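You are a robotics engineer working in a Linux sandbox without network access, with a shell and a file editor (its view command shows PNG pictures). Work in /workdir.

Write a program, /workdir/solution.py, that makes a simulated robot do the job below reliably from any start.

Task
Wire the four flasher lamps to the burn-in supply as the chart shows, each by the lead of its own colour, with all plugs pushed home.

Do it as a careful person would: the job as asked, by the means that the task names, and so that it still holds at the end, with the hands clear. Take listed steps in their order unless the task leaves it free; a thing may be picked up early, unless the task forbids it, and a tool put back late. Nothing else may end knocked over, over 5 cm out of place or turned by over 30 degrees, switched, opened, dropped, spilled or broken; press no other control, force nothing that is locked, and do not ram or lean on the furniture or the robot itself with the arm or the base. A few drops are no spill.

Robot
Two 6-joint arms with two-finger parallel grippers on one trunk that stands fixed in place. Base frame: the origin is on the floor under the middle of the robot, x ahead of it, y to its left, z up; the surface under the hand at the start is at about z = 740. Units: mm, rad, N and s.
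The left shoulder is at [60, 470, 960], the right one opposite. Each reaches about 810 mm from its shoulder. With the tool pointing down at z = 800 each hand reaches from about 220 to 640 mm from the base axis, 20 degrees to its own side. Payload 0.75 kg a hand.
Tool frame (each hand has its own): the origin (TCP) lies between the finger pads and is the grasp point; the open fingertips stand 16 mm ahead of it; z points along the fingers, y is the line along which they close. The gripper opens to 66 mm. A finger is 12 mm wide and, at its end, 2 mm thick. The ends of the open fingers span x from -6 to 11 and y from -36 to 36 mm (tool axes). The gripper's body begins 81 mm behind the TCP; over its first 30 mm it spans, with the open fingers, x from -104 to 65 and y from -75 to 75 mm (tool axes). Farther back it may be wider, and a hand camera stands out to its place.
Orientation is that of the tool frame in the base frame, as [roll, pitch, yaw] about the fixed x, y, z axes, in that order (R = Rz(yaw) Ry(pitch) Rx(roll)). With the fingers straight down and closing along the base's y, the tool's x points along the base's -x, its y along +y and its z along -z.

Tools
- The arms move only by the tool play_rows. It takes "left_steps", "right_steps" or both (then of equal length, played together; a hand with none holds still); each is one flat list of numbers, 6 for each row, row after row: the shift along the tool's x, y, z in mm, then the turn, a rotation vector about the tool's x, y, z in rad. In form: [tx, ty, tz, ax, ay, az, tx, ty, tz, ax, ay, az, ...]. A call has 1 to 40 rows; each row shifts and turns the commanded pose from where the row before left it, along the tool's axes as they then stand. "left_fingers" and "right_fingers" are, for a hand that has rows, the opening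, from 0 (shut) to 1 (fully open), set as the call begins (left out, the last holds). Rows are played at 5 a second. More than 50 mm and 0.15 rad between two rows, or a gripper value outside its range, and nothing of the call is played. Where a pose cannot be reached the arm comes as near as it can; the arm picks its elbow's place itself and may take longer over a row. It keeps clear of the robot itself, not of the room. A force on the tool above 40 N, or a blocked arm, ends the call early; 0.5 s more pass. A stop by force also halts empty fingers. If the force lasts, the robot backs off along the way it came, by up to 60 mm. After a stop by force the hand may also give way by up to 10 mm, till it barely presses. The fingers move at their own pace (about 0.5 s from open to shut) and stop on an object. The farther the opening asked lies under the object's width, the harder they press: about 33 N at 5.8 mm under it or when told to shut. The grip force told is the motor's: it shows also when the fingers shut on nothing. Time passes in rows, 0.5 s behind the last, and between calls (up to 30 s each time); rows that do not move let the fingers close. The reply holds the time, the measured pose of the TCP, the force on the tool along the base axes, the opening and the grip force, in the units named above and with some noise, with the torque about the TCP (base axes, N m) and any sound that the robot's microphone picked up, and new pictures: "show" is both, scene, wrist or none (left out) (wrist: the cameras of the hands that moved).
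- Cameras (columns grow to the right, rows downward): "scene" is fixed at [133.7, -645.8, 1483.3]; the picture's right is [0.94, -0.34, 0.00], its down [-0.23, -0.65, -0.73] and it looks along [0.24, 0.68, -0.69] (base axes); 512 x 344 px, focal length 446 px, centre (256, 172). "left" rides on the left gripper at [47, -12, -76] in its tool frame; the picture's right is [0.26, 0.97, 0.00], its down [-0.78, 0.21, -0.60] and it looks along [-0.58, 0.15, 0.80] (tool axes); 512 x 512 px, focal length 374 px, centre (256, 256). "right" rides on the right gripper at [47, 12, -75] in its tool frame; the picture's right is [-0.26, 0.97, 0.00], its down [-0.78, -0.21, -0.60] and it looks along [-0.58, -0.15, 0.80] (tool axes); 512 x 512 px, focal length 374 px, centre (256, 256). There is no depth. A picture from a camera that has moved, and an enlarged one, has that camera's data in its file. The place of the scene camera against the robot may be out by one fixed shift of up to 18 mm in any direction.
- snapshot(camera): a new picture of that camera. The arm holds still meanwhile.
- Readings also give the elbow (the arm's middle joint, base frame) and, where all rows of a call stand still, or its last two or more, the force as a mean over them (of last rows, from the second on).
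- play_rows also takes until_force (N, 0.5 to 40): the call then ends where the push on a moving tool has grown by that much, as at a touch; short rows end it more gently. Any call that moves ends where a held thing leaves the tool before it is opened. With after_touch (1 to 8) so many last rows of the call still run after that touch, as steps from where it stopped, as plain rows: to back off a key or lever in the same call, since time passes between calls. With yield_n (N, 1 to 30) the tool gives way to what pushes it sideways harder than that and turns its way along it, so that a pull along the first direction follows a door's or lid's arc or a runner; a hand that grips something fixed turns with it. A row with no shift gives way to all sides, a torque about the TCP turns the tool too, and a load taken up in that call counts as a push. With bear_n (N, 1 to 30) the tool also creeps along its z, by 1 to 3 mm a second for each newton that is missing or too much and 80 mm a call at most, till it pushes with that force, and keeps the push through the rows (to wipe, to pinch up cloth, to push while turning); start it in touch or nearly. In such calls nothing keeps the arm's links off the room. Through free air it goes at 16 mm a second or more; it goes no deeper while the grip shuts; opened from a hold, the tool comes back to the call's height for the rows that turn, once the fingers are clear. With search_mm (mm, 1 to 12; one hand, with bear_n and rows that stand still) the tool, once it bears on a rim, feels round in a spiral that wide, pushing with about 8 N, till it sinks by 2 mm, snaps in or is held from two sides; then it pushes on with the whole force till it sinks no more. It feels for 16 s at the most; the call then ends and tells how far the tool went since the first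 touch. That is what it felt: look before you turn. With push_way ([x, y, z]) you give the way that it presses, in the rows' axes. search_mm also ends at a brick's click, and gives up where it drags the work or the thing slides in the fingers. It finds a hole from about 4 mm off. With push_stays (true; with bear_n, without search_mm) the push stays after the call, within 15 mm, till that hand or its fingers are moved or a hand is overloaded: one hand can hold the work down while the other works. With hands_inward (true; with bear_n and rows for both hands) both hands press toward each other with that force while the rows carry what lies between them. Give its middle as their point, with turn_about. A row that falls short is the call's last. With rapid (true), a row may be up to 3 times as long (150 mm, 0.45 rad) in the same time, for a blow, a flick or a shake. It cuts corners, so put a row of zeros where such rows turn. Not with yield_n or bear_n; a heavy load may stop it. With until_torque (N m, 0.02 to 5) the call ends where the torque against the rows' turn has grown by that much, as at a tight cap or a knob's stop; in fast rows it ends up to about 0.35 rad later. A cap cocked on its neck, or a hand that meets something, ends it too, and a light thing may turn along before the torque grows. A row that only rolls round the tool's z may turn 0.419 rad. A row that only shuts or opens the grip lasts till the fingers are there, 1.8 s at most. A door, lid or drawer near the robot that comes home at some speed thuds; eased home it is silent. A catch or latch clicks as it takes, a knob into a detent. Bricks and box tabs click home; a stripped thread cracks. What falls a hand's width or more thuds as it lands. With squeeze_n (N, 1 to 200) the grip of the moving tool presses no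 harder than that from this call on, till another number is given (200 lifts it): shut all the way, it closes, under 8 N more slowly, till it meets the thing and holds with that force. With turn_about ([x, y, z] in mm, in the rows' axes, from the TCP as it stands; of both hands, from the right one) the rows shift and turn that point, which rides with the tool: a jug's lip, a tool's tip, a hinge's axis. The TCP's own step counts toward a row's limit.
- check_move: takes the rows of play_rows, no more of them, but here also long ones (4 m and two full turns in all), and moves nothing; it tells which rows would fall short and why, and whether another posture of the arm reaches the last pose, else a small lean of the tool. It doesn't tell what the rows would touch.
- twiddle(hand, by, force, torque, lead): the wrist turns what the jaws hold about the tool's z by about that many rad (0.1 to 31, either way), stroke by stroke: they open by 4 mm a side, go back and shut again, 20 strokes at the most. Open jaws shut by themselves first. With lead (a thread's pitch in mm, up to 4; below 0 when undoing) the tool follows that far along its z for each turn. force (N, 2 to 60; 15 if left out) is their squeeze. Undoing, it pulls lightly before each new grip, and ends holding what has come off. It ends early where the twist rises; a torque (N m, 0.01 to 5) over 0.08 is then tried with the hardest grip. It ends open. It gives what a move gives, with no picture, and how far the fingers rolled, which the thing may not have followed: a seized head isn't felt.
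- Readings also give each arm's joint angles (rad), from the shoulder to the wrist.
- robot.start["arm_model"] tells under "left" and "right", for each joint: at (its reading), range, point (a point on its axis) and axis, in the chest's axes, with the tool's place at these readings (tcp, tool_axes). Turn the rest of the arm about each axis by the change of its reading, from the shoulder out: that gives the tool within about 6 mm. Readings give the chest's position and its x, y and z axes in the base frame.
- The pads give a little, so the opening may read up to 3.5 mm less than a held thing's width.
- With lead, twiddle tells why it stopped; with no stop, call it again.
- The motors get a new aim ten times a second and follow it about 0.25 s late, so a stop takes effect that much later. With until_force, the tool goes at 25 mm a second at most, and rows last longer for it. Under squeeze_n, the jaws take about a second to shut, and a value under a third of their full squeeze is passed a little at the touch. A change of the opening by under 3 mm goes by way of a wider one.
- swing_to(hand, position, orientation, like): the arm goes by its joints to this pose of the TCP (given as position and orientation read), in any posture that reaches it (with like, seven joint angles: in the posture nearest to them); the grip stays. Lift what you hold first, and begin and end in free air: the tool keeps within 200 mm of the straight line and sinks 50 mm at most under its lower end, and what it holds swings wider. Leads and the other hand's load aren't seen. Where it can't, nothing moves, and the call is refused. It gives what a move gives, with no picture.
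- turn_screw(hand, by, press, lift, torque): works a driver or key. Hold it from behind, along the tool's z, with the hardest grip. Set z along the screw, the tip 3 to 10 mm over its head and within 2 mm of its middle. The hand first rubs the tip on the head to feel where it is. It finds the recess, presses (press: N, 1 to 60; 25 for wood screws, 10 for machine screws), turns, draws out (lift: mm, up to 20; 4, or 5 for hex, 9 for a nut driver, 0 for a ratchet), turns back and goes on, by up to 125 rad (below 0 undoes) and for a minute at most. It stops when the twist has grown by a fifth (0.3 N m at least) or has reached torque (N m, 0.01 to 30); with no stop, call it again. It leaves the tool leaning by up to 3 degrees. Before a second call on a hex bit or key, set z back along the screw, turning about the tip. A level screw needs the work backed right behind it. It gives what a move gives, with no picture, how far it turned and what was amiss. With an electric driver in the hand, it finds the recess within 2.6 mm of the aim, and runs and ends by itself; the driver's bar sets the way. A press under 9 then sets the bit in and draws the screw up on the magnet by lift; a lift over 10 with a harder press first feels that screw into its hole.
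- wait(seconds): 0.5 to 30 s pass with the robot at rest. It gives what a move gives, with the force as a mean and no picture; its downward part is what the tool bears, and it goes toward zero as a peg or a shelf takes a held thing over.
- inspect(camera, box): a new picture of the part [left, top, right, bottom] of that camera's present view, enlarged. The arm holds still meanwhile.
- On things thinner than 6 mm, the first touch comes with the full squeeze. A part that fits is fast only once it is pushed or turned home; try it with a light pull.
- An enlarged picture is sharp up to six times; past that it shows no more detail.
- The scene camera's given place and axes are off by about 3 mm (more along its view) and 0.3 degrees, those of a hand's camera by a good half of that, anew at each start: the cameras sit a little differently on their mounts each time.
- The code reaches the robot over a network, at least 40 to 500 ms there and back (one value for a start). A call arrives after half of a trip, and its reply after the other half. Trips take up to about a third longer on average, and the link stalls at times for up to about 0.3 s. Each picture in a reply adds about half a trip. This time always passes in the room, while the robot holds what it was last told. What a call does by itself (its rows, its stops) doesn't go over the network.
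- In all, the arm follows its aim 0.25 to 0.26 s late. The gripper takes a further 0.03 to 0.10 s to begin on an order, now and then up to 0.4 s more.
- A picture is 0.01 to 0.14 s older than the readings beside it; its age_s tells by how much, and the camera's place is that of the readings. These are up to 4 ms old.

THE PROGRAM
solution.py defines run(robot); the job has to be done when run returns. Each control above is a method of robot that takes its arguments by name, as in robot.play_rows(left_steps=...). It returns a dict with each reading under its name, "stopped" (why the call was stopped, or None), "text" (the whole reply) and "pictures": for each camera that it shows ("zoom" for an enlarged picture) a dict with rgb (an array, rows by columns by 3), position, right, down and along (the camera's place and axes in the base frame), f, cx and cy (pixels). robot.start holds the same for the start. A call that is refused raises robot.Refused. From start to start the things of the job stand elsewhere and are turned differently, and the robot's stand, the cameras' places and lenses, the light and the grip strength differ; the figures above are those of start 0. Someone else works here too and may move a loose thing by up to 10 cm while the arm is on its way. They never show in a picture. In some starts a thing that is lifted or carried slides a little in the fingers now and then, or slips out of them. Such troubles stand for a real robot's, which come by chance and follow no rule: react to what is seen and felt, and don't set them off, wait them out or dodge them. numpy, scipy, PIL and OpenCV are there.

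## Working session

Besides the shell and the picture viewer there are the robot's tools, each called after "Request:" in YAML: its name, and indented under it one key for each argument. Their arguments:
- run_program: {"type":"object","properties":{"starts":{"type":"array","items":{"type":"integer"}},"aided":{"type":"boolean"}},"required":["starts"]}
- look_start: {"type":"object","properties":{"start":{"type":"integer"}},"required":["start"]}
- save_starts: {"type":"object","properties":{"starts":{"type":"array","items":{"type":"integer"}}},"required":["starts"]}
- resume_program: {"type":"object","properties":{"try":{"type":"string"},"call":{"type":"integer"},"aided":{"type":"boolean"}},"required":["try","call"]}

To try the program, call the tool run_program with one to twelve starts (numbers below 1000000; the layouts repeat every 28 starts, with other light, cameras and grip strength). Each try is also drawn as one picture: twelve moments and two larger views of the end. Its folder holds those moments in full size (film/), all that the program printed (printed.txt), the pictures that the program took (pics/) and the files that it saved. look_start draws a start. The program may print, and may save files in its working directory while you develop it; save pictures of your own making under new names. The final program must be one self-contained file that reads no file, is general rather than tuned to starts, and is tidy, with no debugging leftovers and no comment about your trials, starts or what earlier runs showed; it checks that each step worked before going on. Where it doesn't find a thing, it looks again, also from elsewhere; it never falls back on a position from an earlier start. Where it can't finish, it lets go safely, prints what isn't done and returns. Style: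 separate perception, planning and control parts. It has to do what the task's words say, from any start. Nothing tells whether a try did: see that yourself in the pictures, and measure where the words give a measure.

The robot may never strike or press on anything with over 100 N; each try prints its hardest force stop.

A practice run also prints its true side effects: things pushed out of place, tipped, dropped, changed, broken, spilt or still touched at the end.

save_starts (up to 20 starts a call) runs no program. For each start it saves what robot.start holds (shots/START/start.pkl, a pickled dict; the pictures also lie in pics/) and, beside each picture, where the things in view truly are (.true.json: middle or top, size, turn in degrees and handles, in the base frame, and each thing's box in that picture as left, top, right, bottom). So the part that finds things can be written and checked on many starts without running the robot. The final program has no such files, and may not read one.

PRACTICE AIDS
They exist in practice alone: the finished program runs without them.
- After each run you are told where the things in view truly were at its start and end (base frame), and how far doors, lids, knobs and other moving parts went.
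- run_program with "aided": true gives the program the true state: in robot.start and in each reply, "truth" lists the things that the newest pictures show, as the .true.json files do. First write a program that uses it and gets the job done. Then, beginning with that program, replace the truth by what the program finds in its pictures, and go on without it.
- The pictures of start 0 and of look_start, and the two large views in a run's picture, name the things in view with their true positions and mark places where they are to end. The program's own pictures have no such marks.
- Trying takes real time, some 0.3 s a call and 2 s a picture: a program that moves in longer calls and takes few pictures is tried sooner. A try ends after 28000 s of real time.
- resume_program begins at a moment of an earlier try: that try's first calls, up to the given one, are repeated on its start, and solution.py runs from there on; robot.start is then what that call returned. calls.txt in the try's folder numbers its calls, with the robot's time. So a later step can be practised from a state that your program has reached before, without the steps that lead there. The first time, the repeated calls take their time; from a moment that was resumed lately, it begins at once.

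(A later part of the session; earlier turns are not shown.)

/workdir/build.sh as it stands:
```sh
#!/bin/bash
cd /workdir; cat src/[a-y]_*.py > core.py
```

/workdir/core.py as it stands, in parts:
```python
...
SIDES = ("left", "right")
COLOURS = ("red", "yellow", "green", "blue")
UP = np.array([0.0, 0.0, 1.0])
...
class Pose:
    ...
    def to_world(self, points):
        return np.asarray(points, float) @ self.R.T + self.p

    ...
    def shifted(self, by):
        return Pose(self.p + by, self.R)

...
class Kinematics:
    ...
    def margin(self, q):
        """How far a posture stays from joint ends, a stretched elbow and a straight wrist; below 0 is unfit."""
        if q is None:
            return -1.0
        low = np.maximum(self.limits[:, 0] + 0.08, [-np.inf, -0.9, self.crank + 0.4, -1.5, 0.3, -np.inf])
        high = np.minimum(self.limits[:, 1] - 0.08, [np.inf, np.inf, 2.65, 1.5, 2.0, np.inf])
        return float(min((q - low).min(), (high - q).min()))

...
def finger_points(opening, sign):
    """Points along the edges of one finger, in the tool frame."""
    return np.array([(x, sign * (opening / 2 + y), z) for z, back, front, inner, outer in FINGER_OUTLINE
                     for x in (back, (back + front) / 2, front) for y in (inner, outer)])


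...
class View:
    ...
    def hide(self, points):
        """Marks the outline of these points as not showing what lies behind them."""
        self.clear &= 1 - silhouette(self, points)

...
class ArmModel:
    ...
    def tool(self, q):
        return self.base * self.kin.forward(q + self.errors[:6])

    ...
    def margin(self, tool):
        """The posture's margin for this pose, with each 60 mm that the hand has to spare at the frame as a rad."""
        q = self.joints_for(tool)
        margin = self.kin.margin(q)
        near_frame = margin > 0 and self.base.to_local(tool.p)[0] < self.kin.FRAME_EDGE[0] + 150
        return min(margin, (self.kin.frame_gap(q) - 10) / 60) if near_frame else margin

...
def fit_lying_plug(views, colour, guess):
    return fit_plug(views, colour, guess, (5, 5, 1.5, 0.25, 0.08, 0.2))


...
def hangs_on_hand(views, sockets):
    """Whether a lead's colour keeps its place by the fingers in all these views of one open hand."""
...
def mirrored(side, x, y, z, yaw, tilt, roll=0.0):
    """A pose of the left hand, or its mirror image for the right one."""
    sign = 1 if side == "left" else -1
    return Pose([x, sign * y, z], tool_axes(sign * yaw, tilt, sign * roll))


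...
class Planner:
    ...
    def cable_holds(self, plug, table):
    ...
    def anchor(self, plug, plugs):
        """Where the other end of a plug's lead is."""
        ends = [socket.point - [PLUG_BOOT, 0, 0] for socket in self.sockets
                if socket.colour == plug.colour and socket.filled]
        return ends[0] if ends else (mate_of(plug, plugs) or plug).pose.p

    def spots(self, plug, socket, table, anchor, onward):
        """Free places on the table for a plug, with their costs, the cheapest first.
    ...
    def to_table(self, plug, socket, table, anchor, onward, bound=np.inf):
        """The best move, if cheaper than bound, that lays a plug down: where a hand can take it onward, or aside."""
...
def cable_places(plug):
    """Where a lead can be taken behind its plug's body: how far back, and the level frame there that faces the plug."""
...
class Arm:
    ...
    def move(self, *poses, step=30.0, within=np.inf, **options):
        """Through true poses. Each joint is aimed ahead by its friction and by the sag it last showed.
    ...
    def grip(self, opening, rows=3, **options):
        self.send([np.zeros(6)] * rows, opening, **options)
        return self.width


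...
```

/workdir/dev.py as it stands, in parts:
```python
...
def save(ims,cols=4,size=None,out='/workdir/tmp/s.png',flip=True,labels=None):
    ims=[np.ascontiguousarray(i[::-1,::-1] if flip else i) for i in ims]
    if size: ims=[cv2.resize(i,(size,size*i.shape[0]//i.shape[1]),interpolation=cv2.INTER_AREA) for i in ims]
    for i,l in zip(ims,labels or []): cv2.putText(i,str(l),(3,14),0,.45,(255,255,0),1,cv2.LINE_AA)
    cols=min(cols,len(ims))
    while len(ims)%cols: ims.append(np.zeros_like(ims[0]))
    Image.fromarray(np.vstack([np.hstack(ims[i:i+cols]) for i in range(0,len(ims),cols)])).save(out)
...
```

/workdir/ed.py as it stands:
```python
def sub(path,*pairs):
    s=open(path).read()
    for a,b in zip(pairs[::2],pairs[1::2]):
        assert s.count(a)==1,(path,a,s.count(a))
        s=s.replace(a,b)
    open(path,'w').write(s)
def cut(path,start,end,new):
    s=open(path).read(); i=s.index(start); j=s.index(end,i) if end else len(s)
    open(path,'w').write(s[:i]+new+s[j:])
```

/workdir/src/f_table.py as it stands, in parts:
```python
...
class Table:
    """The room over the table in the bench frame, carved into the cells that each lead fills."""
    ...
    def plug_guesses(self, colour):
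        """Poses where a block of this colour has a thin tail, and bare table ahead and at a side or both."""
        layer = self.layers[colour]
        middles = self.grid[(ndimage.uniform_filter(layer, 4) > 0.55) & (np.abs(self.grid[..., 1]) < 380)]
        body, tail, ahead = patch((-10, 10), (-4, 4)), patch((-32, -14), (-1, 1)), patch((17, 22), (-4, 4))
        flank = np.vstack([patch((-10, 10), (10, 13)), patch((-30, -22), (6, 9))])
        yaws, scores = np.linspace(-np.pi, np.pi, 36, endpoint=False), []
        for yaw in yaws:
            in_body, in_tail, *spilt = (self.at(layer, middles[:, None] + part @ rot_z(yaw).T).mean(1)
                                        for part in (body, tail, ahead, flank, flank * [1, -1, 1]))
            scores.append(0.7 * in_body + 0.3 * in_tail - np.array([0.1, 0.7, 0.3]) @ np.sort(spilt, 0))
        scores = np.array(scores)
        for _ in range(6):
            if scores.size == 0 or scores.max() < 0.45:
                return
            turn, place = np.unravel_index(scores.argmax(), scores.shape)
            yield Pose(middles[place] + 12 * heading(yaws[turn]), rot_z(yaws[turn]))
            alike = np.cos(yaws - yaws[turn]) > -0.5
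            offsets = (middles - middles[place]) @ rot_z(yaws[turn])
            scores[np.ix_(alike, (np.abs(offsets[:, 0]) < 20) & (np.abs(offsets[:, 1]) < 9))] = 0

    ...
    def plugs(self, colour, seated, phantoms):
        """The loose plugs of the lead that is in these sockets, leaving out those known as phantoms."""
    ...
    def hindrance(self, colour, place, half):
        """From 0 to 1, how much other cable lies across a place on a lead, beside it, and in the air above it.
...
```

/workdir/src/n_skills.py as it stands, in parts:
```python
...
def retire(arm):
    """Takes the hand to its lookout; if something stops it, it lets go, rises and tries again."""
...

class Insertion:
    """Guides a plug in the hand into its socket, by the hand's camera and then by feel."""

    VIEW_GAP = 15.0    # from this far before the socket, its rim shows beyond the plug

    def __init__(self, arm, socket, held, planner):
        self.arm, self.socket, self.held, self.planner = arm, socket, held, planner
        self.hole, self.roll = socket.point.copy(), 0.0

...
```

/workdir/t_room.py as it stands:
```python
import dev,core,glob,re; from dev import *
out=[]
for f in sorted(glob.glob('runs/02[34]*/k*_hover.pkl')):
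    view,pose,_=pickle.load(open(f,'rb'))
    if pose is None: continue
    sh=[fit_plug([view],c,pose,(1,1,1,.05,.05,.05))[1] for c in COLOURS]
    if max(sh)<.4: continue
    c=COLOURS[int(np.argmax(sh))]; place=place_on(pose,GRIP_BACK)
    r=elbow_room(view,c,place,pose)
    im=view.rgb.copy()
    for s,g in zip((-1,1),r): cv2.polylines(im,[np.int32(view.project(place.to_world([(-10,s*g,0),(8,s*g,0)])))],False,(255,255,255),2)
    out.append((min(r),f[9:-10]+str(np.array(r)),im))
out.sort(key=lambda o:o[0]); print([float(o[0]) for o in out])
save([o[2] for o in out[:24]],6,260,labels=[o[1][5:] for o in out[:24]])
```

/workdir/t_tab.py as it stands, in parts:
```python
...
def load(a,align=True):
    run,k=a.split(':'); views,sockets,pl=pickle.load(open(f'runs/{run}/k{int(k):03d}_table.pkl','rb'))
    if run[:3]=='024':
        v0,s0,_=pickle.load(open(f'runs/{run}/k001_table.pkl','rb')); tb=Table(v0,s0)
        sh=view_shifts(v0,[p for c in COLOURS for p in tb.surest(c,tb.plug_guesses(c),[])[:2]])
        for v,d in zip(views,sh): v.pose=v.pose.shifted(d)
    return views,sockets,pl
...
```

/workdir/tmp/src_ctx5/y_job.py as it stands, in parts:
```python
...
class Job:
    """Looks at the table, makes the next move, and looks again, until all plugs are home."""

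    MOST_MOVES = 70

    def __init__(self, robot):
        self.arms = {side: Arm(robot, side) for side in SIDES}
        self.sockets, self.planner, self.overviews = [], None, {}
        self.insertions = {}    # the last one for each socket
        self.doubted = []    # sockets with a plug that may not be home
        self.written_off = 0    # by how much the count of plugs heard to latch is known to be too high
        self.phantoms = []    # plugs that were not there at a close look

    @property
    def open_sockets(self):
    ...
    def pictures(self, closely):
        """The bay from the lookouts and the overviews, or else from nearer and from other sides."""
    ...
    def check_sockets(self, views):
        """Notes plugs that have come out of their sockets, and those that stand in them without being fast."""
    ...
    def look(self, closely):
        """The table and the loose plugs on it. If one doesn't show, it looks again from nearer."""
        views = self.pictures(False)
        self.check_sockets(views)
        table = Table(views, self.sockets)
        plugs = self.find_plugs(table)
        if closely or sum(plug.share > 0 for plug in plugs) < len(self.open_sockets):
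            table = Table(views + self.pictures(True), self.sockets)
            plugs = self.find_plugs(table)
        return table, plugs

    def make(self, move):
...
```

```bash
cd /workdir && cp stub.py solution.py && python - <<'EOF'
from ed import *
sub('src/n_skills.py','''class Insertion:''','''def shake_off(arm):
    """Lowers a hand that has a lead hanging on it close to the table, and works the lead loose there."""
    low = mirrored(arm.side, -160, 170, 55, -0.6, 0.2)
    with suppress(Failed):
        arm.move(low.shifted(80 * UP), low)
        arm.grip(0)
        arm.grip(arm.FULL_OPENING)
        for shift in (20 * low.R[:, 1], 20 * UP):
            arm.move(*[low.shifted(2 * shift), low] * 5, step=45.0)
        arm.move(low.shifted(80 * UP))
    retire(arm)


class Insertion:''')
sub('src/y_job.py','''        views = self.pictures(False)
        self.check_sockets(views)
        table =''','''        views = self.pictures(False)
        for side, arm in self.arms.items():
            while self.shakes < self.MOST_SHAKES and hangs_on_hand([v for v in views if v.side == side], self.sockets):
                print(f"A lead hangs on the {side} hand.")
                self.shakes += 1
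                shake_off(arm)
                views = self.pictures(False)
        self.check_sockets(views)
        table =''',
'''    MOST_MOVES = 70
''','''    MOST_MOVES, MOST_SHAKES = 70, 20
''',
'''        self.phantoms = []    # plugs that were not there at a close look
''','''        self.phantoms = []    # plugs that were not there at a close look
        self.shakes = 0
''')
EOF
./build.sh; cat > t_hang.py <<'EOF'
import dev,core,glob,re; from dev import *
for run in sys.argv[1:]:
    out=[]
    for f in sorted(glob.glob('runs/'+run+'/k*_table.pkl')):
        views,sockets,pl=pickle.load(open(f,'rb'))
        for side in SIDES:
            V=[v for v in views[:6] if v.side==side]; v=V[0]; v.clear[:]=1; tool=pl.models[side].tool(v.q)
            for sign in (1,-1): v.hide(tool.to_world(finger_points(66,sign)))
            if hangs_on_hand(V,sockets): out.append(f[-14:-10]+side[0])
    print(run,out,flush=True)
    for side in SIDES: print(pl.models[side].margin(mirrored(side, -160, 170, 55, -0.6, 0.2)),pl.models[side].margin(mirrored(side, -160, 170, 135, -0.6, 0.2)))
EOF
python t_hang.py 024_start8 024_start18 024_start10; python t_room.py | cut -c1-200; python t_plan.py 024_start18:3 024_start18:15 024_start4:19 024_start4:26 024_start8:22 024_start13:25 2>&1 | cut -c1-200
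```

```text
024_start8 ['k026l', 'k028l', 'k030l', 'k033l', 'k036l', 'k038l', 'k040l', 'k044l', 'k046l', 'k047l', 'k049l', 'k050l', 'k052l', 'k053l', 'k055l', 'k057l', 'k059l', 'k061l', 'k063l', 'k064l', 'k066l', 'k067l', 'k069l']
0.2706730329851485 0.5187601064083687
0.3875044652443769 0.600267071538521
024_start18 []
0.12285348769229593 0.39615343143705944
0.4531803904761091 0.6527419478081766
024_start10 []
0.20450767510849394 0.4561194777360192
0.3386140567320339 0.55210569973306
[-0.0, 3.5, 4.0, 5.0, 5.5, 6.0, 6.5, 6.5, 7.0, 7.5, 7.5, 7.5, 8.0, 8.0, 8.5, 10.0, 11.0, 14.5, 15.5, 15.5, 16.5, 17.5, 19.0, 19.5, 20.0, 21.0, 22.5, 22.5, 23.5, 24.0, 24.0, 24.0, 24.0, 24.0, 24.0, 24.
024_start18:3 6 r(-95,-97,129|0.92) r(-61,-69,129|0.88) y(-107,89,-83|0.97) y(-9,78,-74|0.83) g(-162,30,124|0.88) g(-126,55,124|0.87) b(-205,28,-104|0.91) b(-248,38,-104|0.83)
    overlaps {}
    tasks [(-2.8, 'y', -9, 's'), (2.5, 'r', -60, 's'), (3.9, 'y', -106, 's'), (4.7, 'r', -94, 'l'), (4.8, 'y', -106, 'l')]
    MOVE yellow [-9.21 77.87  5.31] ('yellow', 3.0, 'left') 101.0 5.5 -> (array([-131.,  -90.,    6.]), -60) cost 8.1
    t 0.8 7.2 7.8
024_start18:15 6 r(-96,-100,-51|0.93) y(-97,-36,-11|0.96) g(-125,55,120|0.73) g(-161,32,118|0.67) b(-239,39,-99|0.73) b(-204,32,-104|0.56)
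    overlaps {'r<y': 14, 'r<g': 3, 'r<b': 5, 'y<r': 21, 'y<g': 5, 'y<b': 15, 'g<r': 57, 'g<y': 32, 'b<r': 31, 'b<y': 74}
    tasks [(6.2, 'r', -96, 'l'), (13.8, 'g', -125, 's'), (13.9, 'y', -96, 'l'), (17.3, 'b', -238, 'l'), (19.0, 'g', -161, 'l')]
    MOVE green [-125.24   54.89    4.27] ('green', 2.0, 'left') 69.0 3.4 -> (array([-131.,  135.,    6.]), 100) cost 6.1
    t 0.8 5.6 6.0
024_start4:19 10 g(-271,45,126|0.77) g(-175,121,119|0.74) b(-142,125,-30|0.55) b(-290,225,142|0.00)
    overlaps {'r<y': 25, 'r<g': 13, 'r<b': 8, 'y<r': 1, 'g<y': 29, 'b<r': 141, 'b<g': 1}
    tasks [(0.5, 'b', -290, 's'), (6.9, 'g', -271, 'l'), (9.4, 'g', -175, 's'), (10.0, 'b', -141, 'l'), (10.5, 'b', -141, 's')]
    MOVE blue [-290.19  224.68    6.  ] ('blue', 2.0, 'right') 69.0 5.7 -> (array([-196.,  225.,    6.]), 100) cost 9.1
    t 1.7 5.8 6.9
024_start4:26 6 g(-159,114,116|0.90) g(-203,81,102|0.84) b(-73,61,37|0.84)
    overlaps {'r<b': 1, 'y<b': 8, 'g<y': 3, 'g<b': 28, 'b<r': 20, 'b<y': 23, 'b<g': 22}
    tasks [(2.5, 'b', -73, 'l'), (11.5, 'g', -203, 'l'), (14.0, 'g', -159, 's'), (16.0, 'g', -203, 's'), (21.5, 'g', -159, 'l')]
    MOVE blue [-73.48  61.41   3.86] ('blue', 'body', 'right') 16.0 12.9 -> lamp cost 13.0
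    t 1.0 3.8 4.7
024_start8:22 6 g(-159,-186,76|0.75) g(-202,-176,77|0.63) b(-179,59,-4|0.66) b(-279,64,-178|0.52)
    overlaps {'r<y': 10}
    tasks [(5.5, 'b', -178, 's'), (7.2, 'g', -202, 'l'), (7.5, 'b', -279, 's'), (7.7, 'b', -279, 'l'), (9.0, 'g', -158, 's')]
    MOVE blue [-178.72   59.35    2.37] ('blue', 'body', 'left') 16.0 2.5 -> supply cost 2.7
    t 0.8 4.4 4.8
024_start13:25 6 g(-182,2,111|0.75) g(-183,27,118|0.69)
    overlaps {'r<y': 13, 'y<b': 5, 'g<b': 31, 'b<g': 10}
    tasks [(1.6, 'g', -183, 's'), (7.1, 'g', -182, 'l'), (7.6, 'g', -182, 's'), (13.1, 'g', -183, 'l')]
    MOVE green [-183.31   27.08    5.36] ('green', 'body', 'right') 16.0 1.7 -> supply cost 2.1
    t 0.9 2.8 3.6
```

View /workdir/tmp/s.png

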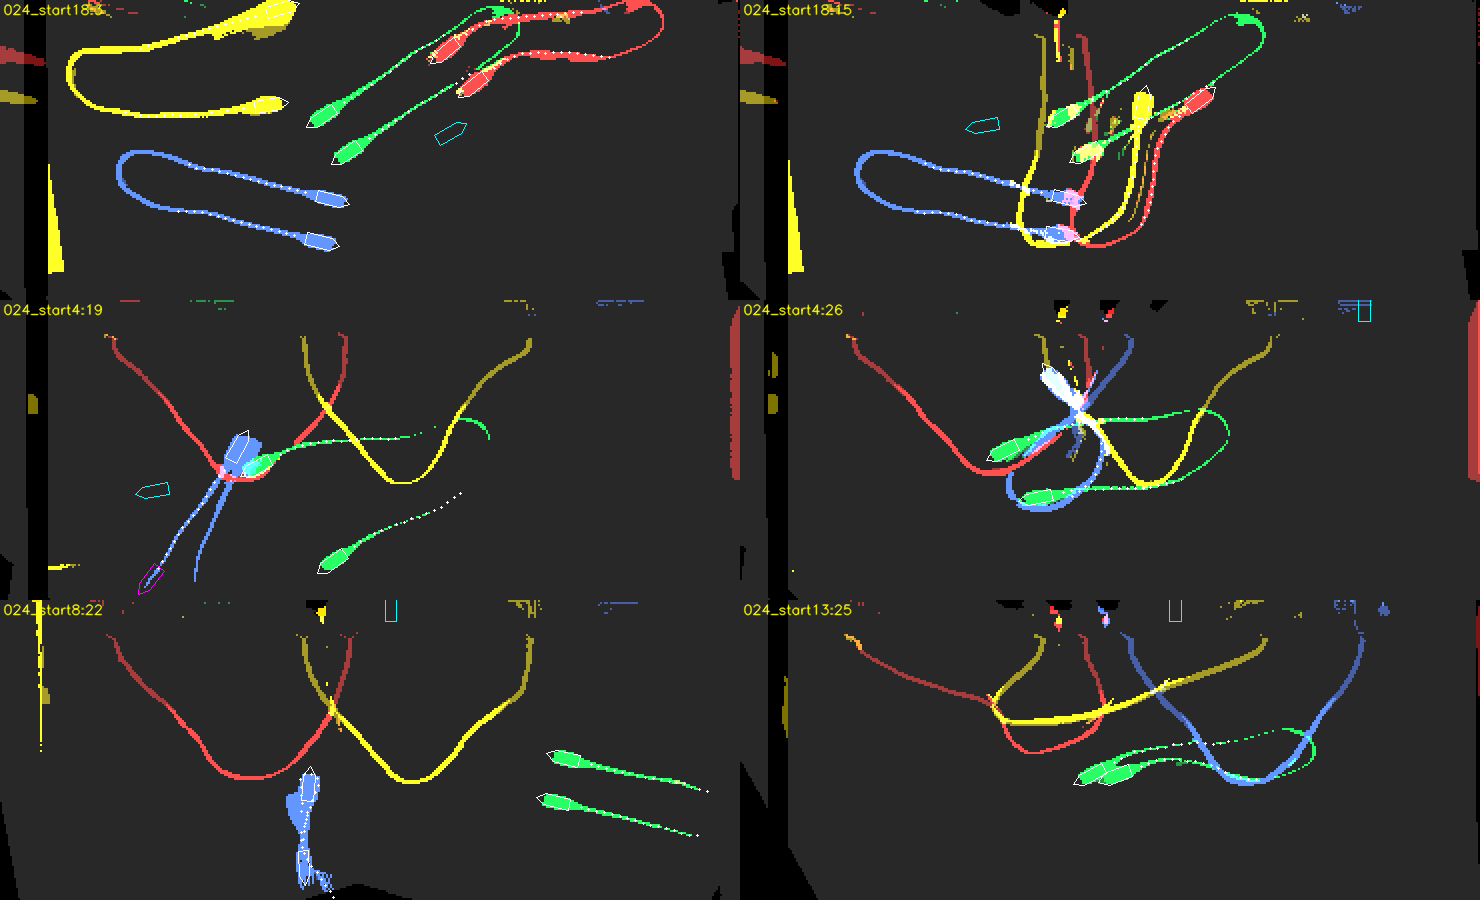

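```bash
cd /workdir && sed -i 's/(np.abs(offsets\[:, 1\]) < 9))\] = 0/(np.abs(offsets[:, 1]) < 5))] = 0/; s/        for _ in range(6):\n            if scores.size/XX/' src/f_table.py && python - <<'EOF'
from ed import *
sub('src/f_table.py','''        for _ in range(6):
            if scores.size''','''        for _ in range(8):
            if scores.size''')
EOF
./build.sh; cat > t_dbg.py <<'EOF'
import dev,core; from dev import *
core.log=lambda *a:None
dev.FULL=True
def load(a):
    run,k=a.split(':'); views,sockets,pl=pickle.load(open(f'runs/{run}/k{int(k):03d}_table.pkl','rb'))
    tb=Table(views,sockets); P=[p for c in COLOURS for p in tb.plugs(c,[s for s in sockets if s.colour==c and s.filled],[])]
    return views,sockets,pl,tb,P
if __name__=='__main__':
    for a in ('024_start4:19','024_start8:22'):
        views,sockets,pl,tb,P=load(a)
        for g in tb.plug_guesses('blue'):
            p,s=fit_lying_plug(views,'blue',g); print(a,g.p,round(g.yaw*57.3),'->',p.p,round(p.yaw*57.3),round(s,2))
    views,sockets,pl,tb,P=load('024_start4:26')
    p=[p for p in P if p.colour=='blue'][0]
    print(p.cable[:24].round().tolist())
    for back,place in cable_places(p): print(back,place.p,round(place.yaw*57.3),tb.hindrance('blue',place,2.2))
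    H=sorted(pl.cable_holds(p,tb),key=lambda h:h.cost); print([(h.name,h.back,round(h.cost,1)) for h in H[:8]])
    s=[s for s in sockets if s.colour=='blue' and not s.filled][0]
    m=pl.to_table(p,s,tb,pl.anchor(p,P),True); print(m and (m.cost,m.hold.name,m.goal.p,m.goal.yaw))
    print([(q.p,round(q.yaw,1),round(c,1)) for q,c in pl.spots(p,s,tb,pl.anchor(p,P),True)[:5]])
    save([views[i].rgb for i in (0,1,2,3,4,5)],3)
EOF
python t_dbg.py
```

```text
024_start4:19 [-139.61  124.      6.  ] -30 -> [-141.59  125.4     3.59] -30 0.55
024_start4:19 [-141.61  112.      6.  ] -30 -> [-144.36  113.14    3.55] -31 0.42
024_start4:19 [-165.71  145.19    6.  ] 130 -> [-162.96  137.75    3.65] 151 0.38
024_start4:19 [-138.72  131.9     6.  ] -20 -> [-141.58  125.44    3.58] -30 0.55
024_start4:19 [-148.  110.    6.] -90 -> [-151.37  111.05    4.8 ] -106 0.37
024_start4:19 [-175.82  136.08    6.  ] 170 -> [-176.58  137.27    2.81] 173 0.39
024_start4:19 [-175.19  135.71    6.  ] 140 -> [-173.2   135.42    6.85] 136 0.31
024_start4:19 [-179.28  144.1     6.  ] 160 -> [-177.01  137.5     2.67] 173 0.37
024_start8:22 [-176.   60.    6.] 0 -> [-178.72   59.35    2.37] -4 0.66
024_start8:22 [-198.72   78.1     6.  ] 20 -> [-199.17   74.96    1.37] 18 0.49
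024_start8:22 [-234.39   60.      6.  ] -150 -> [-230.78   63.35    2.65] -151 0.37
024_start8:22 [-194.18   72.08    6.  ] 10 -> [-198.91   75.      1.46] 19 0.47
024_start8:22 [-223.28   70.1     6.  ] 160 -> [-220.84   69.86    3.76] 164 0.38
024_start8:22 [-180.72   61.9     6.  ] -20 -> [-178.79   59.33    2.4 ] -4 0.66
024_start8:22 [-209.19   77.71    6.  ] 140 -> [-212.88   69.51    5.37] 153 0.5
024_start8:22 [-272.   64.    6.] -180 -> [-279.04   64.22    0.3 ] -178 0.52
[[-103.0, 39.0, 4.0], [-108.0, 35.0, 8.0], [-114.0, 30.0, 6.0], [-121.0, 25.0, 6.0], [-126.0, 19.0, 6.0], [-131.0, 13.0, 6.0], [-138.0, 9.0, 6.0], [-146.0, 7.0, 6.0], [-154.0, 7.0, 6.0], [-162.0, 8.0, 6.0], [-170.0, 11.0, 6.0], [-176.0, 15.0, 6.0], [-182.0, 20.0, 6.0], [-188.0, 26.0, 6.0], [-194.0, 31.0, 6.0], [-199.0, 37.0, 6.0], [-204.0, 44.0, 6.0], [-208.0, 50.0, 6.0], [-211.0, 57.0, 4.0], [-213.0, 65.0, 4.0], [-214.0, 73.0, 4.0], [-212.0, 81.0, 4.0], [-208.0, 88.0, 4.0], [-202.0, 93.0, 2.0]]
32 [-98.87  41.88   5.  ] 38 [1. 1. 1.]
53.0 [-114.44   29.85    2.2 ] 38 [1.   1.   0.69]
69.0 [-126.01   18.91    2.2 ] 49 [1.   1.   0.63]
85.0 [-138.42    9.32    2.2 ] 20 [1.   0.22 0.35]
101.0 [-154.14    6.82    2.2 ] -2 [0.56 1.   0.09]
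117.0 [-169.59   10.64    2.2 ] -25 [0.   0.   0.06]
133.0 [-182.34   20.18    2.2 ] -43 [0.   0.37 0.  ]
149.0 [-194.13   30.99    2.2 ] -48 [1.   0.37 0.2 ]
165.0 [-203.54   43.94    2.2 ] -54 [0.44 1.   0.89]
181.0 [-211.46   57.45    2.2 ] -71 [0. 1. 1.]
197.0 [-213.5    73.24    2.2 ] -94 [0. 1. 1.]
[(('blue', 3.0, 'right'), 117.0, np.float64(3.9)), (('blue', 3.0, 'left'), 117.0, np.float64(4.5)), (('blue', 3.0, 'right'), 117.0, np.float64(4.7)), (('blue', 3.0, 'left'), 117.0, np.float64(4.8)), (('blue', 3.0, 'right'), 117.0, np.float64(4.8)), (('blue', 3.0, 'right'), 117.0, np.float64(4.8)), (('blue', 3.0, 'left'), 117.0, np.float64(4.9)), (('blue', 3.0, 'right'), 117.0, np.float64(5.3))]
(np.float64(10.192638355954976), ('blue', 4.0, 'right'), array([-79., 105.,   6.]), 0.34999999999999964)
[(array([-79., 105.,   6.]), 0.0, np.float64(0.4)), (array([-79., 120.,   6.]), 0.0, np.float64(0.5)), (array([-79., 105.,   6.]), 0.3, np.float64(0.5)), (array([-92., 135.,   6.]), 0.0, np.float64(0.5)), (array([-79., 135.,   6.]), 0.0, np.float64(0.6))]
```

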